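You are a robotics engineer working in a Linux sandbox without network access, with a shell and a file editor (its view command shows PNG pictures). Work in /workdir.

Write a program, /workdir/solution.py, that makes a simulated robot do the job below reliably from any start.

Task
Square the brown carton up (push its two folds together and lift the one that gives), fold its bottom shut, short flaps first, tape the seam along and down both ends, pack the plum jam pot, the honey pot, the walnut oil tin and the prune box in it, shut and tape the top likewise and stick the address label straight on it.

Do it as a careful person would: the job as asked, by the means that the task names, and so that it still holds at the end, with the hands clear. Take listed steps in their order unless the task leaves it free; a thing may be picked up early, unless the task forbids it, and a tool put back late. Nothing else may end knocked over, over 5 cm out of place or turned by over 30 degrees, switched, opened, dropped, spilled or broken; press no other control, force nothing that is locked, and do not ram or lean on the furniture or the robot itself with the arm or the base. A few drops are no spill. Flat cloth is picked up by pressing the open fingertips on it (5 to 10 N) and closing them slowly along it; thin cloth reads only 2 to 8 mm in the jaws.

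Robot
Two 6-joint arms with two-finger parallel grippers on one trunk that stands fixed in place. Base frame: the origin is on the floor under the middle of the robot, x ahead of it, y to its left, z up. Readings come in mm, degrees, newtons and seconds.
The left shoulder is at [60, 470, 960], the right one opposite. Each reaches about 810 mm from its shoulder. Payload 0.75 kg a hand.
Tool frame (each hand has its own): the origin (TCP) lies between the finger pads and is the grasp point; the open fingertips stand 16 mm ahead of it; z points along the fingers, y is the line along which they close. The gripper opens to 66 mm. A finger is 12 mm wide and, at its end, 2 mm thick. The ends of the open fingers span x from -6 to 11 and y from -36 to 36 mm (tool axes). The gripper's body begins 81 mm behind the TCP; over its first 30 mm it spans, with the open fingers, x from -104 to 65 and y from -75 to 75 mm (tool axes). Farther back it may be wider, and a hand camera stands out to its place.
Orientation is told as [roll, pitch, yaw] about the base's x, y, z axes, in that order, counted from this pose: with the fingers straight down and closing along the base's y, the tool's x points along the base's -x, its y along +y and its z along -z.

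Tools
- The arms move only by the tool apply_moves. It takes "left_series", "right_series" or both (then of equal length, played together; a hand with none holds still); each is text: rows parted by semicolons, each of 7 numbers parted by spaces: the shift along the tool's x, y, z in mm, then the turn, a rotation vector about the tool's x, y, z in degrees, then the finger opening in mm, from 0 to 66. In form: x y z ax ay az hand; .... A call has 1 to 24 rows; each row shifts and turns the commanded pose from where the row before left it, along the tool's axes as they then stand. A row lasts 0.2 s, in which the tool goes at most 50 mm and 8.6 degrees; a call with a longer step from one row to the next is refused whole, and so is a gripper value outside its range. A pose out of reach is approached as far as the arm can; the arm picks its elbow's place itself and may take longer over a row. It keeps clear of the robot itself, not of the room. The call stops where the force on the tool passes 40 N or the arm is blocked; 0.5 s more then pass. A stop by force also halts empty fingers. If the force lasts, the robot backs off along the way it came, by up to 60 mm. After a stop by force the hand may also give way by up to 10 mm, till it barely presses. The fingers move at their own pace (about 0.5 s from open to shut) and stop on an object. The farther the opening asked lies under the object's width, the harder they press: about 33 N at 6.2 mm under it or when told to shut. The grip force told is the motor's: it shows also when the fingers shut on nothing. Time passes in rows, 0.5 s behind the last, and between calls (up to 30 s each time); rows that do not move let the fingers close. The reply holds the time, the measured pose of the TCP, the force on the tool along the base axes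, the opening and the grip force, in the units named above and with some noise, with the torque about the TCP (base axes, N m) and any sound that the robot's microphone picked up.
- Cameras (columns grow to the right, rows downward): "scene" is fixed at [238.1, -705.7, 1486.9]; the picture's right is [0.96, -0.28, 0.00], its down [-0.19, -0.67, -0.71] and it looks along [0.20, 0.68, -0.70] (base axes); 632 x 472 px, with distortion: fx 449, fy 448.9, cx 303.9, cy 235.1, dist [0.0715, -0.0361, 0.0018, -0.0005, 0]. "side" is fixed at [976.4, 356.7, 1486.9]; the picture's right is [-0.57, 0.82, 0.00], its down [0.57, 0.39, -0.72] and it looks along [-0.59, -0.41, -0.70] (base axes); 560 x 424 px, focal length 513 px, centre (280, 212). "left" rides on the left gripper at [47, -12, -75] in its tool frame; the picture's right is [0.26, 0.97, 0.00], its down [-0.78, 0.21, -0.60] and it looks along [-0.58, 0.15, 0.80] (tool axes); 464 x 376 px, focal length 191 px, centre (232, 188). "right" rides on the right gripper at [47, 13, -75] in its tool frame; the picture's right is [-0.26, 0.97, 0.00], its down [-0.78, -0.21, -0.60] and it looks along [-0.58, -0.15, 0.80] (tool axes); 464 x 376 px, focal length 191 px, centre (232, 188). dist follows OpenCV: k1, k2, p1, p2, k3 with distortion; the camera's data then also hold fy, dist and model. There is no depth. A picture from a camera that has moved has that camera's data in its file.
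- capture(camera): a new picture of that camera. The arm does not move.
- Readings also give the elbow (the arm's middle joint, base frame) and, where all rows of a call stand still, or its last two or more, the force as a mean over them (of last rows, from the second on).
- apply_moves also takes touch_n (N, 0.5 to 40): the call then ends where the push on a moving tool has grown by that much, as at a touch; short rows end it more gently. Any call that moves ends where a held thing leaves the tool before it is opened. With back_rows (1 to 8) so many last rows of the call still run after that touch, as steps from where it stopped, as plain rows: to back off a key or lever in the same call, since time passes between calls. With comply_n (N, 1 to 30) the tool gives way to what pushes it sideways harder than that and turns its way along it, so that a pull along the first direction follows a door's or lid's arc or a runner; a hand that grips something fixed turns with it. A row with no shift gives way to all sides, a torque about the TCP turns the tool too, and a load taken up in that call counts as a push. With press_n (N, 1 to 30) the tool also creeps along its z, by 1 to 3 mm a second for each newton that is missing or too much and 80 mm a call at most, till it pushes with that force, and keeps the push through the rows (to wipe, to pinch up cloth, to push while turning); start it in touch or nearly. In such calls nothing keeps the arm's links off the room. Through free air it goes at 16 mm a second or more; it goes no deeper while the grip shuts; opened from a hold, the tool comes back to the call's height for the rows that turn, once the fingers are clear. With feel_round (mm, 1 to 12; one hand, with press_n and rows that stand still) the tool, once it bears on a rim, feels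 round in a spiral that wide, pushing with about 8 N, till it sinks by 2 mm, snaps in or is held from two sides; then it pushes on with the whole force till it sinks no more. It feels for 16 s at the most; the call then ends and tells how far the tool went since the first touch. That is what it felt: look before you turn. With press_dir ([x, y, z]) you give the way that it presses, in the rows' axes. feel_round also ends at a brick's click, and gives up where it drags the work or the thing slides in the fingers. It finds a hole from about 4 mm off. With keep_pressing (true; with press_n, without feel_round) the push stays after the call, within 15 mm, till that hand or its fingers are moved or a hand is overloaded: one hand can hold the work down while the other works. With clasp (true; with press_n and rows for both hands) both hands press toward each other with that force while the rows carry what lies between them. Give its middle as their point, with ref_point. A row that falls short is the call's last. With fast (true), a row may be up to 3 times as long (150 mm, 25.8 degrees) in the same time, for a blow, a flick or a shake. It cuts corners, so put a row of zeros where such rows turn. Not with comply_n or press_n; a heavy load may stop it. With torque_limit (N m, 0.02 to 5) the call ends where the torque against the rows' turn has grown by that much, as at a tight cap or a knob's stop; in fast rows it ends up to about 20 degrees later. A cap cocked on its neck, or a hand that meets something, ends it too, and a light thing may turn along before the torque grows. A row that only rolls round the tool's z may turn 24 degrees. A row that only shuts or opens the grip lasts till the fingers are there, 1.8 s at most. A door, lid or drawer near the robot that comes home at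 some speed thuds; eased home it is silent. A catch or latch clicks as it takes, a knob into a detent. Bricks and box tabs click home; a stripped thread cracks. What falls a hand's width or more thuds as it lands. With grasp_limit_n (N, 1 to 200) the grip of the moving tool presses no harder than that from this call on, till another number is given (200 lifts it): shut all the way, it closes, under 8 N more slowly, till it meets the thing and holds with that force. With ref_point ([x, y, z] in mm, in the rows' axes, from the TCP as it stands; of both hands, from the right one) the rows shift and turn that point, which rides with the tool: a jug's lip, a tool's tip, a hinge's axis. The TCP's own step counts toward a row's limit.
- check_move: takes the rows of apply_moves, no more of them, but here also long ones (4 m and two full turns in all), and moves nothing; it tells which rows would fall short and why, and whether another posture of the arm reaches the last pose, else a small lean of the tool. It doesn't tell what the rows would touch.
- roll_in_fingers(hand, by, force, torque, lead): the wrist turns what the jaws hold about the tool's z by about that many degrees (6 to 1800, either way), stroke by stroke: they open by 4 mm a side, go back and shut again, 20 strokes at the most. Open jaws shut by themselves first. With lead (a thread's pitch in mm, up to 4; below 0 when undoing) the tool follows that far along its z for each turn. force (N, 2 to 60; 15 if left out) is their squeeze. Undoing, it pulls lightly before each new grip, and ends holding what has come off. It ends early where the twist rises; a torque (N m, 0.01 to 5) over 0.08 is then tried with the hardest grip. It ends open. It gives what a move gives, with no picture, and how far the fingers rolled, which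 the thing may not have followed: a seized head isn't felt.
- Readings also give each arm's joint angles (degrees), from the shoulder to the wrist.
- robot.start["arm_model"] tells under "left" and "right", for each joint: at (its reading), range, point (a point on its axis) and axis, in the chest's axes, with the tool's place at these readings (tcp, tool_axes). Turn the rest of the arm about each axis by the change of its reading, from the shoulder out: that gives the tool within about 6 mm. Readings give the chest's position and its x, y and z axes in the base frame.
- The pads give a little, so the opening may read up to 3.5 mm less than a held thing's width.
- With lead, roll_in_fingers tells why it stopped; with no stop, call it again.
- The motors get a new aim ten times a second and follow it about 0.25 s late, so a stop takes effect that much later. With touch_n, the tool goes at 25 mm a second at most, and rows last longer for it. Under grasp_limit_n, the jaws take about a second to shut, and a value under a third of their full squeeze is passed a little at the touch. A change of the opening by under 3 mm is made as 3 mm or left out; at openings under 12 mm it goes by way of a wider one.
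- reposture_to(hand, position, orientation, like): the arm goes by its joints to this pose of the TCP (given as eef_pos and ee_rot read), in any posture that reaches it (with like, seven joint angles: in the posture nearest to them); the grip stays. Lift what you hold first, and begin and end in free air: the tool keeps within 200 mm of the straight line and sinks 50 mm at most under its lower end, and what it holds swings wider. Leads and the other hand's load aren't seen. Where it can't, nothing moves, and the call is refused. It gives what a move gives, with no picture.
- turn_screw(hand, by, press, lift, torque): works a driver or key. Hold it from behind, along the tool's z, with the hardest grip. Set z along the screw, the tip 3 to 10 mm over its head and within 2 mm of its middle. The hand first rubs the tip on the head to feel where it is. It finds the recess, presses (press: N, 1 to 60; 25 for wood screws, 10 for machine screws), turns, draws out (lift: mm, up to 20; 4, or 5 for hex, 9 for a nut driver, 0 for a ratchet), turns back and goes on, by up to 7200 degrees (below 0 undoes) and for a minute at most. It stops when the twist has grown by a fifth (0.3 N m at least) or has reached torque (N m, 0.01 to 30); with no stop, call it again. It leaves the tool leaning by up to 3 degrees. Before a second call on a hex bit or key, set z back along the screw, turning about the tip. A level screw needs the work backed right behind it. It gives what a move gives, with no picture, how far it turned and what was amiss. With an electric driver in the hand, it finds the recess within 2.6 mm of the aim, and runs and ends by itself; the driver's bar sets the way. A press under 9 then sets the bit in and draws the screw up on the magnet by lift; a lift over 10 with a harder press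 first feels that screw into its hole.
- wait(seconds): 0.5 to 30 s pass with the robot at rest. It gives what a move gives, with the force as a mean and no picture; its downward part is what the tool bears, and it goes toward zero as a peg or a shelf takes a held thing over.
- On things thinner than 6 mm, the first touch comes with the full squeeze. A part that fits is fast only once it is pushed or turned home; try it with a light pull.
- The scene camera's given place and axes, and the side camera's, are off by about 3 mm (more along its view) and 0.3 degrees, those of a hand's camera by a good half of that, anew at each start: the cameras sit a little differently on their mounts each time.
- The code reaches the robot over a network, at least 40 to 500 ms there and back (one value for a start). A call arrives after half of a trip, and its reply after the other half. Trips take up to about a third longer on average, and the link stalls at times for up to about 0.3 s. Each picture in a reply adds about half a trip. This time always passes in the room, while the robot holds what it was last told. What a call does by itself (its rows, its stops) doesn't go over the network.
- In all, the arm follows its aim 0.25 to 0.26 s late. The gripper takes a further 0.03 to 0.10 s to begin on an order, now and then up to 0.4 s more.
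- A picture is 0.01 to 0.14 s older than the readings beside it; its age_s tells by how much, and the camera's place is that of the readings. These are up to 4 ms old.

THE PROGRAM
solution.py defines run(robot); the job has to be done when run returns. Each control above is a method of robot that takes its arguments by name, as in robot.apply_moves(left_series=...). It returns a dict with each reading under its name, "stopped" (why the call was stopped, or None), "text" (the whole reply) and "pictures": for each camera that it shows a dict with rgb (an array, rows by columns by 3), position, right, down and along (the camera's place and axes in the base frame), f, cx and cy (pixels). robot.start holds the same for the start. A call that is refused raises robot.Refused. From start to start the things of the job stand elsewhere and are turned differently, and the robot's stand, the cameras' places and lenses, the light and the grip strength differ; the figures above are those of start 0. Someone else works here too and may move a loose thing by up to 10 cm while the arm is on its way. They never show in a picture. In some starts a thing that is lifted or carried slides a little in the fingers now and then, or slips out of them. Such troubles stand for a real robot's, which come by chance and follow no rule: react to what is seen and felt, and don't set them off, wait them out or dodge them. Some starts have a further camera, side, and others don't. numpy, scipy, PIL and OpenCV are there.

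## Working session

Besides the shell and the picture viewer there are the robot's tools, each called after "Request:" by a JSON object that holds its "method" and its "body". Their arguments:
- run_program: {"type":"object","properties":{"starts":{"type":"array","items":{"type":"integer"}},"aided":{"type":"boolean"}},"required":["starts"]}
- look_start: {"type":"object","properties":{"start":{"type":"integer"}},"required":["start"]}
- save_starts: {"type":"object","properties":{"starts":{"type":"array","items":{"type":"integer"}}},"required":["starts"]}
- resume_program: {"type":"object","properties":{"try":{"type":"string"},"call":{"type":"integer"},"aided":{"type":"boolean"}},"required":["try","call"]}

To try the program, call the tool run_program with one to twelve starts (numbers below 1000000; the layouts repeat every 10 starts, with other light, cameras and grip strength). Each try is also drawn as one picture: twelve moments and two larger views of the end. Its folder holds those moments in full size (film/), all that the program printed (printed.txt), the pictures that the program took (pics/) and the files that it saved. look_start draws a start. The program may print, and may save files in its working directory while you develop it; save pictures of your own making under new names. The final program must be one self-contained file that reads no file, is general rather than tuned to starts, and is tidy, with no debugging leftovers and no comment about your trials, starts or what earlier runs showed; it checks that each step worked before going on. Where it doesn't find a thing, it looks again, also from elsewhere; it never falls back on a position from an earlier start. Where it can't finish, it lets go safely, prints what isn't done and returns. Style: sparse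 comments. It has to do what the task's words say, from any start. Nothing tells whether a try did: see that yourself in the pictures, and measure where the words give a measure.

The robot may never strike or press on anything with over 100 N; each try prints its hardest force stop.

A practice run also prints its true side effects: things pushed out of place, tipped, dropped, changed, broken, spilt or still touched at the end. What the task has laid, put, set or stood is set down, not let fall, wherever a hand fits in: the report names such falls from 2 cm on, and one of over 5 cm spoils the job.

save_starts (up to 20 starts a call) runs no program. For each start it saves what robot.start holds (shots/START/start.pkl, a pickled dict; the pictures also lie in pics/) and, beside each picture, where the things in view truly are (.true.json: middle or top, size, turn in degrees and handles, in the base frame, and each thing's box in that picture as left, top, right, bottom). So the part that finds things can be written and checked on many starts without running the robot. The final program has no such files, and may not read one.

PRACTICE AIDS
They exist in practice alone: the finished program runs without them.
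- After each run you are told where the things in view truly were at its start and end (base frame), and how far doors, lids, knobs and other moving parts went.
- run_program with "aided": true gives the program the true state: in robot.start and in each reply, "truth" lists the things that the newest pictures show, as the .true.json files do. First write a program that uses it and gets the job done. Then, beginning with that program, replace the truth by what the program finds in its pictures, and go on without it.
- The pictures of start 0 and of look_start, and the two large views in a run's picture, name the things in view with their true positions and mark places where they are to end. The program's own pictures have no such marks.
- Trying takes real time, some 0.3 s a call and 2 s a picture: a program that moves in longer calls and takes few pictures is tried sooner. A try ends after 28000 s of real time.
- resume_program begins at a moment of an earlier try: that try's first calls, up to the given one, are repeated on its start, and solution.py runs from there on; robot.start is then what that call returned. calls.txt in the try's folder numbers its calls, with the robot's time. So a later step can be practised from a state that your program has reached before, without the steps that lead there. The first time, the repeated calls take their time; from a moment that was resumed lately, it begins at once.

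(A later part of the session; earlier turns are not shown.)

```bash
cd /workdir && cat src/h_shut.py src/i_tape.py src/j_pack.py src/k_label.py src/m_job.py
```

```text
class Shutting:
    """Folding the flaps of the carton's upper end. Places are given along the seam, toward the left arm, and up."""

    @property
    def top(self):
        return Pose(self.carton.pose.p + HEIGHT / 2 * Z, rot_z(self.carton.pose.yaw))

    @property
    def end(self):
        return TOP if self.carton.pose.R[2, 2] > 0 else BOTTOM

    @property
    def short_flaps(self):
        return {self.left: 'left', self.right: 'right'}

    @property
    def long_flaps(self):
        return dict(zip(self.arms, LONG[::-self.end]))

    def fold_of(self, side):
        return self.carton.folds[side, self.end]

    def expect(self, fold, *sides):
        self.look(self.carton.but(folds={(side, self.end): fold for side in sides}))

    def beside(self, side, R, inward, up, along=0.0, finger=0.0):
        """Tool pose with the inner fingertip at this place from the middle of a crease."""
        hinge = self.carton.hinge(side, self.end)
        point = TIP + Y * np.sign(hinge.R[:, 1] @ R[:, 1]) * finger
        return Pose.placing(point, hinge @ vec(along, inward, up), R)

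    def folding(self, side, R, angle, radius, along=0.0, grip=OPEN, sense=1, share=1.0):
        """Waypoint at which a fingertip holds a flap at this angle, from outside (sense 1) or from inside."""
        normal = sense * vec(0, cosd(angle), -sind(angle))
        _, inward, up = radius * vec(0, sind(angle), cosd(angle)) - (4 if grip else 7) * normal
        torque = (5.8 if side in SHORT else 9.0) * (12 + 0.33 * abs(angle))
        push = self.carton.hinge(side, self.end).R @ normal * share * torque / radius
        return self.beside(side, R, inward, up, along, grip / 2), grip, push

    def over_flap(self, side, tilt, lean=0.0, roll=1):
        return self.carton.hinge(side, self.end).R @ rot_y(lean) @ rot_x(tilt) @ axes(-Z, x=roll * X)

    def over_short_flaps(self):
        return {self.left: self.over_flap('left', 13, 16), self.right: self.over_flap('right', 14)}

    def spread(self, sides, turns, angle=-75):
        """Bends two opposite flaps outward, both at once so that the carton stays where it is."""
        near = lambda arm, inward, up: self.beside(sides[arm], turns[arm], inward, up, finger=OPEN / 2)
        bent = lambda arm, k, share=1.0: self.folding(sides[arm], turns[arm], k, 55, sense=-1, share=share)
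        for arm in self.arms:
            self.approach(arm, OPEN, [near(arm, 33, 110), near(arm, 30, 55), bent(arm, angle)[0]])
        self.look()
        self.follow({arm: [near(arm, 33, 105), near(arm, 30, 62)] for arm in self.arms}, speed=15)
        self.lead({arm: [near(arm, 25, 55), near(arm, 12, 55)] for arm in self.arms})
        self.lead({arm: [bent(arm, k) for k in np.linspace(0, angle, 7)] for arm in self.arms}, limit=25)
        self.follow({arm: [bent(arm, angle + 25, 0), near(arm, -15, 110)] for arm in self.arms}, speed=12)
        self.expect(angle / 2, *sides.values())

    def spread_flaps(self):
        """Makes room for the hand that packs."""
        long = self.long_flaps
        self.spread(self.short_flaps, self.over_short_flaps())
        self.spread(long, {self.left: self.over_flap(long[self.left], 18, roll=-1),
                           self.right: self.over_flap(long[self.right], 8, -28, -1)})

    def fold_short_flaps(self, angle=113):
        sides = self.short_flaps
        turns = self.over_short_flaps()
        near = lambda arm, inward, up: self.beside(sides[arm], turns[arm], inward, up, finger=OPEN / 2)
        bent = lambda arm, k, share=1.0: self.folding(sides[arm], turns[arm], k, 52, share=share)
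        out = FLAP * sind(min(0, *map(self.fold_of, SHORT))) - 26
        for arm in self.arms:
            self.approach(arm, OPEN, [near(arm, out, 95), near(arm, out, 50), bent(arm, angle)[0]])
        self.look()
        self.lead({arm: [near(arm, out, 85), near(arm, out, 58)] + [near(arm, k, 51) for k in np.arange(out + 8, -15, 19)]
                   for arm in self.arms})
        self.lead({arm: [bent(arm, k) for k in (-3, 15, 35, 60, 85, 100, angle)] for arm in self.arms}, limit=20)
        self.follow({arm: [bent(arm, 90, 0.3), bent(arm, 60, 0), near(arm, 35, 100)] for arm in self.arms}, speed=10)
        self.expect(61, *SHORT)

    def closing(self, arm, angle, share=1.0):
        """Waypoint of a shut hand that folds its long flap."""
        turn, along = (slanted(-70, -32), 40) if arm is self.left else (slanted(55, -30), -20)
        radius = 60 - max(0, angle - 48) / 4
        return self.folding(self.long_flaps[arm], self.top.R @ turn, angle, radius, along, 0, share=share)

    def come_behind(self, arm):
        """Brings a shut hand to the outside of its long flap. Returns the angles to fold it through."""
        side = self.long_flaps[arm]
        start = min(0, self.fold_of(side))
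        touch = self.closing(arm, 0)[0]
        near = lambda out, up: touch + self.carton.hinge(side, self.end).R @ vec(0, FLAP * sind(start) - out, up)
        self.approach(arm, 0, [near(31, 2), near(5, -10), touch, self.closing(arm, 88)[0]])
        self.lead({arm: [near(19, -7), near(5, -10)]})
        return [k for k in (-30, -15, 0, 12, 24, 36, 48) if k > start]

    def holding(self, across, up, grip, push):
        """Waypoint of the right hand over the far end of the seam."""
        return self.top @ at_tip(vec(70, across, up), slanted(40, -36)), grip, -push * Z

    def fold_long_flaps(self):
        """The left hand lies across both short flaps till the first long flap covers them."""
        left, right, sides = self.left, self.right, self.long_flaps
        bar = lambda up, push, along=-58: (self.top @ at_tip(vec(along, 48, up), axes(heading(180, -38), x=-Y)), 0, -push * Z)
        angles = self.come_behind(right)
        self.approach(left, 0, [bar(95, 0)[0], bar(-9, 0)[0]])
        self.look()
        self.lead({left: [bar(66, 0), bar(46, 0), bar(26, 2), bar(8, 4), bar(-5, 7), bar(-9, 9)]})
        self.lead({right: [self.closing(right, k) for k in angles]}, limit=25)
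        self.move(left, [bar(22, 0), bar(95, 0, -40)], speed=12)
        self.lead({right: [self.closing(right, k) for k in (60, 75, 88)] + [self.closing(right, 90, 1.5)]}, limit=25)
        self.expect(90, *SHORT, sides[right])
        anchor = self.top @ at_tip(vec(-20, -30, 4), axes(heading(55, -42), x=heading(145)))  # only the pads grip card
        self.move(right, (anchor, 0, -9 * Z))
        arc = [self.closing(left, k) for k in self.come_behind(left) + [60, 75, 88]] + [self.closing(left, 90, 1.5)]
        self.lead({right: [(anchor, 0, -9 * Z - push * (1, 1, 0)) for _, _, push in arc], left: arc}, limit=25, free=Z)
        self.expect(90, sides[left])
        self.move(right, self.closing(right, 88, 0.6))
        self.lead({right: [self.holding(-28, 13, 0, 3), self.holding(-26, 14, OPEN, 3), self.holding(-10, 14, OPEN, 3),
                           self.holding(0, 13, OPEN, 3), self.holding(0, 7, OPEN, 12)]})
        self.press({right: -15 * Z}, rest=1)
        self.move(left, [(left.aim + 30 * Z, 0, 0 * Z), left.aim.ahead(-60) + 50 * Z], speed=15)
        self.look()

    def shut(self):
        self.fold_short_flaps()
        self.fold_long_flaps()
GUN_WEIGHT = 4.5
USUAL_HOLD = Pose((183, 33.5, 2), rot_y(-41) @ rot_z(180))


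class Taping:
    def gun_routes(self, gun):
        grasps = [gun @ Pose((182, 33.5, -1), rot_x(-lean) @ rot_y(-slant) @ rot_z(180))
                  for slant in (36, 29, 22) for lean in (18, 15, 21, 12, 24, 9)]
        grasp = self.roomy(self.left, grasps, 22)[0]
        return [[grasp.ahead(-60) + 20 * Z, grasp]]

    def check_hold(self):
        """Sees how the gun lies in the fingers."""
        left, last = self.left, self.hold
        hold = lambda values: Pose(vec(last.p[0], *USUAL_HOLD.p[1:]) + values[[1, 5, 2]],
                                   rot_z(values[4]) @ rot_x(values[3]) @ rot_y(values[0]) @ last.R)
        shape = lambda values: THINGS['tape gun'].at(left.pose @ hold(values).inv)
        match = Match([self.view('left', with_load=True)], shape, (8, 4, 2, 3, 1.5, 1), slack=0.3).fit([(0,), (14,), (-14,)])
        require(15 < left.width < 28 and match.quality > 0.45, 'the tape gun is not in the hand')
        self.hold = Pose(hold(match.values).p, rot_y(match.values[0]) @ last.R)
        left.load, left.push_at = self.hold.inv @ GUN, self.hold.inv.p

    def take_gun(self):
        left = self.left
        left.grip = 44
        self.find('tape gun')
        grasp = self.close_in(left, 'tape gun', self.gun_routes, wrist=1)[1]
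        self.move(left, [grasp.ahead(-45), grasp.ahead(-15)], speed=12)
        self.settle({left: grasp}, tolerance=2)
        self.set_grip(left, 0)
        self.hold = USUAL_HOLD
        left.load = self.hold.inv @ GUN
        inward = (left.shoulder - grasp.p) * vec(1, 1, 0)
        drawn = lambda reach, up: grasp + unit(inward) * max(0, norm(inward) - reach) + up * Z
        # The shoulder cannot lift the gun at full stretch.
        self.move(left, [(drawn(615, 8), 0, Z), (drawn(604, 35), 0, GUN_WEIGHT * Z), drawn(598, 80), drawn(560, 200)], speed=10)

    def rolling(self, along, up, slope, forward=0.0, upward=0.0):
        """Waypoint with the roller's axle at this place by the seam and the gun's handle rising at this slope."""
        gun = self.top @ Pose((along, 0, up + 2), rot_x(90) @ rot_z(slope))
        return gun @ self.hold, 0, self.top.R @ vec(forward, 0, GUN_WEIGHT + upward)

    def roll(self, *stations, free=None):
        self.lead({self.left: [self.rolling(*station) for station in stations]}, free=free)

    def run_tape(self):
        left, right = self.left, self.right
        seam = self.top.R[:, 0]
        self.travel(left, [self.rolling(*station)[0] for station in
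                           ((-150, -50, 95), (-124, 0, 90), (-110, 22, 85), (0, 12, 80), (110, 12, 60), (124, -40, 25))], wrist=1)
        self.check_hold()
        self.settle({left: self.rolling(-140, -60, 95)[0]}, tolerance=2.5)
        self.roll((-124, -60, 95), (-116, -60, 95, 2), (-116, -60, 95, 3), (-116, -40, 95, 3, 3), (-116, -20, 95, 2, 3),
                  (-116, -5, 95, 2, 3), (-116, 10, 92, 2, 3), (-113, 20, 90, 2, 3), (-103, 22, 90, 2, 1), (-92, 14, 88, 3, -3))
        self.roll((-80, 11, 88, 3, -6), free=Z)
        self.check_hold()
        self.move(right, [(right.aim + 25 * Z, OPEN, 0 * Z), right.aim.ahead(-50) + vec(50, -60, 20)], speed=15)
        self.roll(*[(along, 11, slope, 2, -5) for along, slope in ((-50, 85), (-25, 85), (0, 85), (30, 80), (60, 72), (85, 66))], free=Z)
        self.check_hold()
        steady = lambda up: self.top @ at_tip(vec(-55, 0, up), slanted(15, -42))
        self.move(right, steady(50))
        self.lead({right: [steady(20), (steady(5), OPEN, -4 * Z)]})
        self.press({right: -13 * Z})
        self.roll((100, 12, 60, 2, -3), (113, 14, 50, 2, -2), free=Z)
        self.roll((126, 11, 40, 2, -1), (129, -2, 32, 0, -2), (124, -18, 30, -1, -2))
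        self.roll((122, -38, 30, -2, -2), (122, -56, 30, -3, -2), free=seam)
        self.check_hold()
        self.move(left, [self.rolling(*station) for station in ((150, -56, 35), (185, -35, 42), (180, 50, 42))], speed=10)
        self.move(right, [(right.aim + 25 * Z, OPEN, 0 * Z), right.aim.ahead(-50) + vec(50, -60, 20)], speed=15)

    def return_gun(self):
        left = self.left
        self.check_hold()
        home = self.places['tape gun']
        places = [home @ Pose(-shift * Y, rot_z(-turn)) @ Pose(self.hold.p, rot_x(-lean) @ self.hold.R)
                  for lean in range(6, 28, 3) for turn in (0, 3, 6) for shift in (0, 8, 16)]
        place = self.roomy(left, places, 16)[0]
        self.travel(left, [place + 120 * Z, place], wrist=1)
        self.lead({left: [place + up * Z for up in (60, 30, 14, 6)]})
        self.move(left, (place + left.lag, 0, 0 * Z), rest=1)
        self.set_grip(left, 45)
        left.load, left.push_at = np.zeros((0, 3)), TIP
        self.move(left, [left.aim.ahead(-30), left.aim.ahead(-60) + 30 * Z], speed=12)
        self.spot('tape gun', [self.view('left')]) or self.find('tape gun')

    def tape(self):
        self.take_gun()
        self.run_tape()
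        self.return_gun()
# Where each thing goes, along and across the seam, and the turns and leans with which the hand fits in there.
SLOTS = {'plum jam pot': (5, -44, [(85, 18)]), 'honey pot': (5, 44, [(90, -13)]),
         'walnut oil tin': (70, 0, [(180, 14), (0, -13)]), 'prune box': (-62, 0, [(0, 14), (180, -11)])}


class Packing:
    def clasping(self, place, roll, tilt, twist=0.0, out=0.0, force=10.0):
        """Waypoints of both hands on the end walls of the carton, rolled by this much from bottom up."""
        frame = place @ Pose(R=rot_x(180 - roll))
        height = 5 - 22 * np.sign(tilt) * (1 - cosd(tilt))  # the hand pivots on the finger that touches
        return {arm: (at_tip(frame @ vec(sign * (113.5 + 22 * sind(abs(tilt)) + out), 0, height),
                             rot_z(twist) @ frame.R @ axes(vec(-sign * cosd(tilt), 0, sind(tilt)), y=-Z)),
                      40, -sign * force * frame.R[:, 0]) for arm, sign in zip(self.arms, (1, -1))}

    def turn_over(self):
        together = lambda steps: {arm: [step[arm] for step in steps] for arm in self.arms}
        aloft, goal = Pose((420, -20, 928), rot_z(90)), STATIONS[TOP] + (HEIGHT / 2 + 2) * Z
        here = lambda: self.top - HEIGHT / 2 * Z
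        rolling = [self.clasping(aloft, 180 * k, 36 * (max(0, 1 - 3 * k) - max(0, 3 * k - 2))) for k in np.linspace(0, 1, 13)]
        way = lambda: [self.clasping(here() @ Pose(25 * Z, rot_z(10)), 0, 36, 6), *rolling, self.clasping(goal + 30 * Z, 180, -36, 6)]
        for arm in (self.right, self.left):
            self.approach(arm, 40, [step[arm][0] for step in (self.clasping(here() + 45 * Z, 0, 36, 6, 24), *way())])
        self.look()
        self.lead(together([self.clasping(here() + 15 * Z, 0, 36, 6, 16, 0)]), speed=15)
        self.settle({arm: pose for arm, (pose, *_) in self.clasping(here(), 0, 36, 6, 8).items()}, tolerance=2.5)
        self.lead(together([self.clasping(here(), 0, 36, 6, 0, force) for force in (2, 10)]))
        self.follow({arm: [(pose + arm.lag, *rest) for pose, *rest in route] for arm, route in together(way()).items()}, speed=14)
        self.lead(together([self.clasping(goal + up * Z, 180, -36, 6) for up in (18, 12)]))
        lowered = together([self.clasping(goal - 4 * Z, 180, -36, 6, out, force) for out, force in ((0, 10), (0, 0), (16, 0))])
        self.follow({arm: [(pose + arm.lag, *rest) for pose, *rest in route] for arm, route in lowered.items()}, speed=5)
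        self.follow(together([self.clasping(goal + up * Z, 180, -36, 6, out, 0) for up, out in ((15, 26), (70, 30))]), speed=10)
        self.look(Carton(goal, self.carton.shear, {(side, BOTTOM): 90 for side in LONG + SHORT}))

    def within_reach(self, pose, reach):
        """The pose leaned toward the left shoulder by as much as the arm needs."""
        pivot = np.cross(Z, unit((self.left.shoulder - pose.p) * vec(1, 1, 0)))
        leaned = [pose.turned(angle * pivot, pose.p) for angle in range(0, 40, 2)]
        return next((each for each in leaned if norm(each.ahead(-self.left.hand).p - self.left.shoulder) < reach), leaned[-1])

    def pack(self, name):
        left, (_, width, height), (along, across, ways) = self.left, GOODS[name], SLOTS[name]
        floor = lambda: Pose((*self.carton.pose.p[:2], TABLE + 7), self.top.R) @ Pose((along, across, 0))
        over = lambda place, up: self.within_reach(floor() @ place + up * Z, 565 if up > 80 else 575)
        places = {}

        def routes(thing):
            places.clear()
            for turn, lean in ways:
                hold = Pose((height - 6) * Z, axes(vec(-sind(lean), 0, -cosd(lean)), x=X))
                for angle in floor().yaw + turn + np.arange(-120, 121, 20) if 'pot' in name else (thing.yaw, thing.yaw + 180):
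                    places[Pose(thing.p, rot_z(angle)) @ hold] = Pose(R=rot_z(turn)) @ hold
            route = lambda pick: [pick + 70 * Z, pick, pick + 190 * Z] + [over(places[pick], up) for up in (175, 120, 0)]
            return list(map(route, self.roomy(left, [pick for pick in places if left.can_follow(route(pick))], 18, 120)))

        left.grip = min(OPEN, width + 22)
        pick = self.close_in(left, name, routes)[1]
        place = places[min(places, key=lambda each: each.gap(pick)[1])]
        self.lead({left: [pick + up * Z for up in (65, 45, 30, 12, 0)]})
        self.set_grip(left, 0)
        self.move(left, [pick + 30 * Z, pick + 190 * Z, over(place, 175)], speed=25)
        self.look()
        self.move(left, over(place, 120), speed=25)
        self.lead({left: [over(place, up) for up in (90, 76, 74)]}, speed=15)
        self.lead({left: [over(place, up) for up in (45, 20)]}, speed=10)
        self.settle({left: over(place, 1)}, tolerance=3)
        self.set_grip(left, width + 9)
        self.move(left, [left.aim + 30 * Z, over(place, 100), over(place, 150)], speed=15, rest=1)
        self.look()

    def pack_all(self):
        self.spread_flaps()
        self.travel(self.right, at_tip(vec(440, -190, 1010), slanted(100, -45)))
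        for name in GOODS:
            self.pack(name)
class Labelling:
    def pinching(self, label, along, up, slope):
        """Pose of the right hand at the near end of a label, fingers over and under it."""
        return label @ at_tip(vec(along, 0, up), axes(heading(0, -slope), y=Z))

    def take_label(self):
        right = self.right
        right.grip = 24
        self.find('label')
        route = lambda label: [self.pinching(label, *each, 30) for each in ((-72, 60), (-68, 0), (-43, 0), (-50, 110))]
        self.close_in(right, 'label', lambda label: [route(label)], wrist=-1)
        label = self.note('label', self.places['label'])
        at = lambda along, up: self.pinching(label, along, up, 30)
        self.lead({right: [at(-72, 40), at(-70, 20), at(-68, 0)]})
        self.settle({right: at(-64, 0)})
        self.settle({right: at(-43, 0)}, tolerance=2)
        self.set_grip(right, 0)
        self.move(right, [at(-45, 10), at(-48, 25), at(-50, 50), at(-50, 110)], speed=8)

    def lay_label(self):
        """The label's far half is laid on the carton and pressed on before the fingers let go of its near end."""
        left, right = self.left, self.right
        goal = lambda: self.top @ Pose((0, -32, 1))
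        at = lambda *place: self.pinching(goal(), *place)
        dab = lambda along, up, across=0: goal() @ at_tip(vec(along, across, up), slanted(-110, -45))
        right.load = block((-38, 38), (-40, 0), (16, 110))
        self.travel(right, [at(-40, 110, 10), at(-40, 60, 10), at(-43, 3, 26)], wrist=-1)
        right.load = np.zeros((0, 3))
        self.approach(left, 30, [dab(60, 110, 90), dab(35, 0)])
        self.look()
        self.lead({right: [at(*each) for each in ((-40, 70, 10), (-40, 50, 10), (-41, 35, 12), (-42, 20, 18), (-43, 8, 24), (-43, 5, 25))]}, rest=1)
        self.lead({left: [dab(45, 50, 20), dab(35, 20), (dab(35, 2), 30, -3 * Z)]})
        self.press({left: -8 * Z}, rest=1)
        self.move(right, (right.aim + 5 * Z, 14), rest=2)
        self.move(right, [at(-62, 12, 25), at(-80, 25, 25)], speed=5, rest=1)
        self.move(right, at(-130, 80, 25))
        for along in (10, -15, -45, 50):
            self.move(left, [(left.aim + 20 * Z, 30, 0 * Z), dab(along, 18)])
            self.move(left, (dab(along, 0), 30, -8 * Z), rest=1)
        self.move(left, [(left.aim + 30 * Z, 30, 0 * Z), dab(0, 120, 40)])
        self.look()

    def label(self):
        self.take_label()
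        self.lay_label()
class Job(Squaring, Shutting, Taping, Packing, Labelling, Sight):
    def steps(self):
        return [('finding the things', self.survey), ('squaring the carton', self.square_up),
                ('shutting the bottom', self.shut), ('taping the bottom', self.tape), ('turning the carton over', self.turn_over),
                ('packing', self.pack_all), ('shutting the top', self.shut), ('taping the top', self.tape), ('labelling', self.label)]
```

```bash
cd /workdir && cat dev/job.py; cat dev/dry.py; cat dev/lg.py; cat dev/fl.py; cat dev/vs.py
```

```text
# Watch: the real Job, logging against the truth (aided) into dev.txt. DryJob: no pictures, for dev/dry.py
import traceback,contextlib
def fc(c): return (c.pose.p,c.pose.R,c.shear,dict(c.folds))
def uc(t): return Carton(Pose(t[0],t[1]),t[2],t[3])
def where(k=2):
    f=sys._getframe(k); o=[]
    while f and len(o)<2:
        if '/src/' in f.f_code.co_filename and f.f_code.co_name not in('look','expect','spot','<lambda>','<listcomp>'): o.append(f'{f.f_code.co_name}:{f.f_lineno}')
        f=f.f_back
    return o[0] if o else '?'
TRUE_NAME={'label':'address label','tape gun':'red tape gun'}
def true_place(T,name,guess):
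    if name=='tape gun': return true_gun(T,guess)
    t=T[TRUE_NAME.get(name,name)]; return Pose(vec(*t['centre'])-(GOODS[name][2]/2*Z if name in GOODS else 0),rot_z(guess.yaw+wrap(t['yaw']+90-guess.yaw,180)))
def cerr(c,t):
    d=t.pose.inv@c.pose.p; tilt=norm(to_rotvec(c.pose.R@t.pose.R.T)[:2]); yaw=to_rotvec(c.pose.R@t.pose.R.T)[2]
    f={f"{s[0]}{'t' if e>0 else 'b'}":round(v-t.folds[s,e]) for (s,e),v in c.folds.items() if abs(v-t.folds[s,e])>4}
    worst=max(norm(c.points()-t.points()))
    return worst,f"err{(c.pose.p-t.pose.p).round(1).tolist()} yaw{yaw:.1f} tilt{tilt:.0f} sh{c.shear-t.shear:.1f} {f or ''} worst{worst:.0f}"
class Watch(DevMixin,Job):
    hybrid=False; gauge=Pose(); _recent=(); _seen={}; _match=None; known={}
    def call(s,control,**k):
        r=super().call(control,**k)
        if control=='capture' and r.get('truth'):
            s._seen={**s._seen,**s.truth}
            for n,t in s.truth.items():
                o=s.known.get(n)
                if o and n in [*GOODS,'red tape gun','address label'] and norm(vec(*t['centre'])-o['centre'])>6 and s.left.grip>0 and s.right.grip>0: print('   MOVED',s.n,n,o['centre'],t['centre'],t['tilt'])
            s.known={**s.known,**s.truth}
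        return r
    def view(s,camera,**k):
        v=super().view(camera,**k); s.keep(v); s._recent=[*s._recent[-30:],s.n]; return v
    def true(s,guess):
        if not any(n[:2] in('c','c ') for n in s._seen): return None
        t=true_carton(s._seen,guess.but(s.gauge.inv@guess.pose)); return t.but(s.gauge@t.pose)
    def accept(s,m): s._match=m; s._fits+=1; return super().accept(m)
    _fits=0
    def look(s,guess=None,*a,**k):
        before=s.carton; g=guess or before; s._seen={}; n0=s.n; s._fits=0; t0=time.process_time(); err=None
        try: ok=super().look(guess,*a,**k)
        except Failure as e: err=e; ok=False
        t=s.true(g); m=s._match; w,e=cerr(s.carton,t) if t else (0,'')
        print(f"L{s.n} {where()} {'' if ok is not False else 'UNSEEN '}q{m.quality:.2f} n{m.support:.0f} f{s._fits} {time.process_time()-t0:.1f}s {e} {'BAD' if w>9 else ''}\n      {desc(t or s.carton)}")
        pickle.dump(dict(views=[n for n in s._recent if n>n0],before=fc(before),guess=fc(g),fit=fc(s.carton),true=t and fc(t),where=where()),open(f'look{s.n:04d}.pkl','wb'))
        if s.hybrid and t and (w>9 or ok is False): s.carton=t; s.things['carton']=t.boxes(); return True
        if err: raise err
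        return ok
    def perr(s,name):
        if TRUE_NAME.get(name,name) not in s.known: return ''
        P=s.places[name]; t=s.gauge@true_place(s.known,name,s.gauge.inv@P); return f"err{(P.p-t.p).round(1).tolist()} yaw{0 if 'pot' in name else wrap(P.yaw-t.yaw):.1f}"
    def spot(s,name,views,*a,**k):
        t0=time.process_time(); p=super().spot(name,views,*a,**k); print(f'S{s.n} {where()} {name}',(f'{p.p} {p.yaw:.0f} '+s.perr(name)) if p else 'UNSEEN',f'{time.process_time()-t0:.1f}s'); return p
    def align(s,camera):
        m=super().align(camera); print('align',camera,m.values,f'q{m.quality:.2f} n{m.support:.0f}',camera in s.fixed); return m
    def survey(s):
        t0=time.process_time(); super().survey()
        pickle.dump([(a.offsets,a.base.p,a.base.R,a.mount.p,a.mount.R) for a in s.arms],open('arms.pkl','wb'))
        if s.known:
            ns=[n for n in s.places if n!='tape gun']; A=np.array([true_place(s.known,n,s.places[n]).p for n in ns]); B=np.array([s.places[n].p for n in ns])
            mk=lambda x:Pose(vec(*x[:2],0)).turned(x[2]*Z,vec(470,0,0)); x=least_squares(lambda x:(mk(x)@A-B)[:,:2].ravel(),np.zeros(3),loss='soft_l1').x; s.gauge=mk(x); print('gauge',x,f'cpu{time.process_time()-t0:.0f}')
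            for n in s.places: print('  ',n,s.places[n].p,round(s.places[n].yaw),s.perr(n))
            s._seen=s.known; t=s.true(s.carton); print('   carton',f'q{s._match.quality:.2f}',cerr(s.carton,t)[1],desc(t))
    def check_hold(s):
        L=s.left; s._seen={}
        try: return super().check_hold()
        finally:
            o=f"H{s.n} {where()} {s.hold.p} g{to_rotvec(s.hold.R@rot_z(180))[1]:.1f} w{L.width} roller{s.top.inv@(L.pose@s.hold.inv.p)}"
            if 'red tape gun' in s._seen:
                g=s.gauge@true_gun(s._seen,s.gauge.inv@L.pose@s.hold.inv); h=g.inv@L.pose; o+=f" TRUE {h.p} {to_rotvec(h.R@rot_z(180))} roller{s.top.inv@g.p}"
            print(o)
    def set_grip(s,arm,width,**k):
        r=super().set_grip(arm,width,**k)
        if width==0: print(f'   grip{s.n} {where()} {arm.name[0]} w{arm.width}')
        return r
class DryJob(DevMixin,Job):
    def survey(s):
        T={}; layout=int(sys.argv[1])%10; s.fixed={}; s.places={}
        for f in _g.glob(f'/workdir/shots/{layout}/pics/*.true.json')+_g.glob(f'/workdir/shots/1{layout}/pics/*.true.json'):
            for t in json.load(open(f))['things']: T[t['name']]=t
        set_cal(s.arms,pickle.load(open('/workdir/dev/cal3.pkl','rb')))
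        for a,q in zip(s.arms,SURVEY[[0,2]]): s.swing(a,q); a.camera=cam_aim(a,0*Z,Z,Y).inv
        c=T['brown carton']; s.carton=lying(*c['centre'][:2],c['yaw']+90); s.things['carton']=s.carton.boxes()
        x,y,w={0:(724,195,5),5:(710,190,5),6:(703,182,0),7:(708,193,0),8:(708,175,-3),9:(690,187,4)}.get(layout,(692,186,0))
        s.note('tape gun',Pose.placing(vec(103,60.5,0),vec(x-5,y-12,769),rot_z(w)@np.column_stack([Y,X,-Z])))
        for n in [*GOODS,'label']: s.note(n,true_place(T,n,Pose()))
    def view(s,*a,**k): return None
    def spot(s,name,*a,**k): return s.note(name,s.places[name])
    def look(s,guess=None,*a,**k): s.carton=guess or s.carton; s.things['carton']=s.carton.boxes(); return True
    def check_hold(s): s.left.push_at=s.hold.inv.p
    def mark(s,tag=''): pass
def main(robot,first=0,last=99,resume=None,hybrid=False,steps=None,cls=None):
    dry=type(robot).__name__=='Fake'; cls=DryJob if dry else cls or Watch; t0=time.time(); out='all done'
    with contextlib.redirect_stdout(sys.stdout if dry else open('dev.txt','w',buffering=1)):
        b=cls.resume(robot,*resume) if resume else cls(robot); b.hybrid=hybrid
        for k,(name,step) in enumerate(steps(b) if steps else b.steps()):
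            if not first<=k<=last: continue
            try: step()
            except Exception as e:
                if dry: raise
                out=f'FAILED {name} at {b.n}: {e!r}'; print(out,''.join(traceback.format_tb(e.__traceback__)[-6:]))
                try: b.views(*b.arms)
                except Exception: pass
                break
            b.mark(f'{k} {name} real{time.time()-t0:.0f} cpu{time.process_time():.0f}')
    print(out); return b
# kinematic dry run of solution.py: python dev/dry.py [start] [-v]; prints per job step: min q2, min margin, min |q4|, min arm gap, min furniture clearance
import sys,os,runpy
exec(open('/workdir/dev/load.py').read())
stats={}
LOW={'call','send','play','follow','move','lead','settle','press','set_grip','swing','reposture','travel','approach','reply','apply_moves','reposture_to','wait','<genexpr>','<listcomp>','carry','roll'}
class Fake:
    dry=True
    class Refused(Exception): pass
    def __init__(s,n):
        s.start=pickle.load(open(f'/workdir/shots/{n}/start.pkl','rb')); s.truth=json.load(open(f'/workdir/shots/{n}/pics/000_scene.true.json'))['things']; s.order=[]
    def reply(s,**k):
        b=sys._getframe(2).f_locals['self']; r=dict(stopped=None,text='',t=0,truth=s.truth)
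        for a in b.arms:
            P=a.nominal(a.aim_q); r.update({a.name+'_eef_pos':P.p,a.name+'_ee_rot':Rotation.from_matrix(P.R@DOWN).as_euler('xyz',degrees=True),a.name+'_joint angles':np.insert(a.aim_q,2,0),a.name+'_contact_force':[0,0,0],a.name+'_grip_width':max(a.grip,3.0)})
        (A,ra),(B,rb)=[a.shell(a.aim_q,a.grip) for a in b.arms]; d=(cdist(A,B)-ra[:,None]-rb).min()
        f=sys._getframe(1)
        while f.f_code.co_name in LOW: f=f.f_back
        key=f.f_code.co_name
        if not s.order or s.order[-1][0]!=key: s.order.append([key,np.full(9,999.),0])
        fur=[min((norm(np.maximum(np.abs(fr.inv@P)-h,0))-rr).min() for fr,h in FURNITURE[1:]) for P,rr in ((A,ra),(B,rb))]
        v=np.r_[[a.aim_q[2]+a.offsets[2] for a in b.arms],[a.margin(a.aim_q) for a in b.arms],[abs(a.aim_q[4]) for a in b.arms],d,fur]
        if os.environ.get('STEP')==key: print('   line',f.f_lineno,' '.join(f'{x:4.0f}' for x in v),b.left.aim@TIP,b.right.aim@TIP,file=sys.stderr)
        s.order[-1][1]=np.minimum(s.order[-1][1],v); s.order[-1][2]+=1
        return r
    def apply_moves(s,**k):
        for key,v in k.items():
            if key.endswith('series'):
                for row in v.split(';'):
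                    x=np.array(row.split(),float); assert norm(x[:3])<=50 and norm(x[3:6])<=8.6,(key,x)
        return s.reply()
    def wait(s,**k): return s.reply()
    def reposture_to(s,**k):
        b=sys._getframe(1).f_locals['self']; a=[a for a in b.arms if a.name==k['hand']][0]; a.aim_q=np.delete(k['like'],2); return s.reply()
    def capture(s,camera): return dict(pictures={camera:s.start['pictures'].get(camera,s.start['pictures']['scene'])},truth=s.truth)
os.makedirs('/workdir/tmp/dry',exist_ok=True); os.chdir('/workdir/tmp/dry')
import io,contextlib
F=Fake(int(sys.argv[1]) if len(sys.argv)>1 else 3)
try:
    with contextlib.redirect_stdout(io.StringIO() if '-v' not in sys.argv else sys.stdout) as o:
        runpy.run_path(os.environ.get('SOL','/workdir/solution.py'))['run'](F)
finally:
    print('step               calls  q2 L,R  margin   |q4|   gap  furniture')
    for k,v,n in F.order:
        bad=min(v[:2])<48 or min(v[2:4])<7 or min(v[4:6])<8 or v[6]<22 or min(v[7:])<5
        if bad or '-a' in sys.argv: print(f'{k:18s} {n:3d} ',' '.join(f'{x:4.0f}' for x in v),'<<' if bad else '')
print('dry ok',sum(o[2] for o in F.order),'calls')
# python dev/lg.py RUN from to [starts..]: dev.txt between two MARK numbers (step indices), compact
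import sys,glob,re
run,a,b=sys.argv[1],int(sys.argv[2]),int(sys.argv[3])
for d in sorted(glob.glob(f'/workdir/runs/{run}_start*'),key=lambda d:int(d.split('start')[1])):
    if sys.argv[4:] and d.split('start')[1] not in sys.argv[4:]: continue
    k=None; o=[]; L=open(d+'/dev.txt').read().replace('\n      p',' | p').split('\n')
    k=next((int(l.split()[1]) for l in L if l.startswith('MARK')),a)
    for l in L:
        if l.startswith('MARK'): k=int(l.split()[1])+1; continue
        if a<=k<=b and l.strip() and not re.search(r"\['heard: (rip,? ?)+'\]|^  File|^    |grip\d+ approach",l):
            l=re.sub(r' f1 \d\.\ds| up\[-?0\.0\d?, -?0\.0\d?, -?1\.0\]| tilt0|\'|(?<=\d)\.(?=[ \]])',"",l); o.append(re.sub(' +',' ',l).replace('stopped in row','STOP').replace('the force on the tool passed its limit','force')[:200])
    if o: print('==',d.split('/')[-1]); print('\n'.join(o))
# python dev/fl.py RUN_startN from to: per call tip, error to aim, force, q2, width of both arms
import sys
exec(open('/workdir/dev/load.py').read())
run,a,c=sys.argv[1],int(sys.argv[2]),int(sys.argv[3]); which=sys.argv[4] if len(sys.argv)>4 else 'lr'
f=sorted(_g.glob(f'/workdir/runs/{run}/state_*.pkl')); b=Watch.resume(None,run,int(f[0].split('_')[-1][:-4])) if f else Watch.resume(None,*sys.argv[5].split('/'))
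I=lambda v:' '.join(f'{x:4.0f}' for x in v)
for n,t,st,arms in read_log(run+'/../'+run):
    if a<=n<=c: print(n,'S' if st else ' ',' | '.join(f"{I(A.pose_at(q)@TIP)} e{I(A.pose_at(q).p-A.pose_at(aq).p)} r{norm(to_rotvec(A.pose_at(q).R@A.pose_at(aq).R.T)):3.0f} f{I(F)} q{I(q[[1,2,4]])} w{w:4.1f}" for A,(q,aq,F,T,w) in zip(b.arms,arms) if A.name[0] in which))
# python dev/vs.py scale cols RUN_startN/n[,n..][:cams] ... -> tmp/a.png ; shows the views of the look that ends at call n (or view n itself), o suffix = overlay fit
import sys
exec(open('/workdir/dev/load.py').read())
sc,cols=float(sys.argv[1]),int(sys.argv[2]); ims=[]
for a in sys.argv[3:]:
    a,_,cams=a.partition(':'); run,ns=a.split('/')
    for n in ns.split(','):
        ov=n.endswith('o'); n=int(n.rstrip('o')); f=f'/workdir/runs/{run}/look{n:04d}.pkl'; d=pickle.load(open(f,'rb')) if os.path.exists(f) else dict(views=[n])
        for k in d['views']:
            v=load_view(f'/workdir/runs/{run}/v{k:04d}.pkl')
            if cams and v.name not in cams: continue
            im=overlay(v,uc(d['fit']).edges(uc(d['guess'])),uc(d['fit']).boxes()) if ov else v.rgb[:,:,::-1].copy()
            if not v.arm:
                c=np.clip(v.project(vec(420,20,830)).astype(int),(170,138),np.array(im.shape[1::-1])-(170,138)); im=cv2.resize(im[c[1]-138:c[1]+138,c[0]-170:c[0]+170],(464,376),interpolation=cv2.INTER_CUBIC)
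            cv2.putText(im,f"{run.replace('_start','/')} {k} {v.name}",(3,14),0,0.5,(255,255,0)); ims.append(im)
tile(ims,cols,scale=sc)
```

```bash
cd /workdir; ls runs | tail -30; cat tmp/tp.py; cat dev/sub.py
```

```text
068_start3
069_start3
070_start3
071_start3
072_start3
073_start3
074_start3
075_start3
076_start0
076_start2
076_start5
076_start6
076_start7
076_start8
077_start3
078_start3
079_start0
079_start1
079_start2
079_start3
079_start4
079_start5
079_start6
079_start7
079_start8
079_start9
080_start5
081_start5
082_start5
083_start5
exec(open('/workdir/dev/load.py').read())
def unfold(c,end):
    top=Pose(c.pose.p+(HEIGHT/2+2)*Z,rot_z(c.pose.yaw)); s,v=np.meshgrid(np.arange(-215,216,1.5),np.arange(-75,76,1.5))
    down=np.maximum(np.abs(s)-113.5,0); u=np.clip(s,-113.5,113.5)+v*cosd(c.shear)*0
    P=top@np.stack([u,v,-down],-1); N=np.where((down>0)[...,None],np.sign(s)[...,None]*X,Z)@top.R.T
    return P,N
ims=[]
for run,n in [a.split('/') for a in sys.argv[1:]]:
    d=pickle.load(open(f'/workdir/runs/{run}/look{int(n):04d}.pkl','rb')); c=uc(d['fit']); P,N=unfold(c,0)
    for k in d['views']:
        v=load_view(f'/workdir/runs/{run}/v{k:04d}.pkl'); S=v.sample(v.image,P); ok=(S[...,3]>250)&((unit(v.pose.p-P)*N).sum(-1)>0.2)
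        im=(S[...,2::-1]*ok[...,None]).astype(np.uint8); l,r,y=tones(S); ch=np.clip((r+y-0.4)*200,0,255)*ok
        im=np.vstack([im,np.dstack([ch]*3).astype(np.uint8)])
        for x in (-163.5,-113.5,113.5,163.5): cv2.line(im,(int((x+215)/1.5),0),(int((x+215)/1.5),10),(0,255,0))
        cv2.putText(im,f'{run[-1]} {k} {v.name}',(90,12),0,0.4,(255,255,0)); ims.append(im)
    ims+=[np.zeros_like(im)]*(-len(ims)%4)
tile(ims,4,scale=1.25)
def sub(path,*pairs):
    path='/workdir/'+path; s=open(path).read()
    for a,b in pairs:
        assert a in s,(path,a)
        s=s.replace(a,b)
    open(path,'w').write(s)
```

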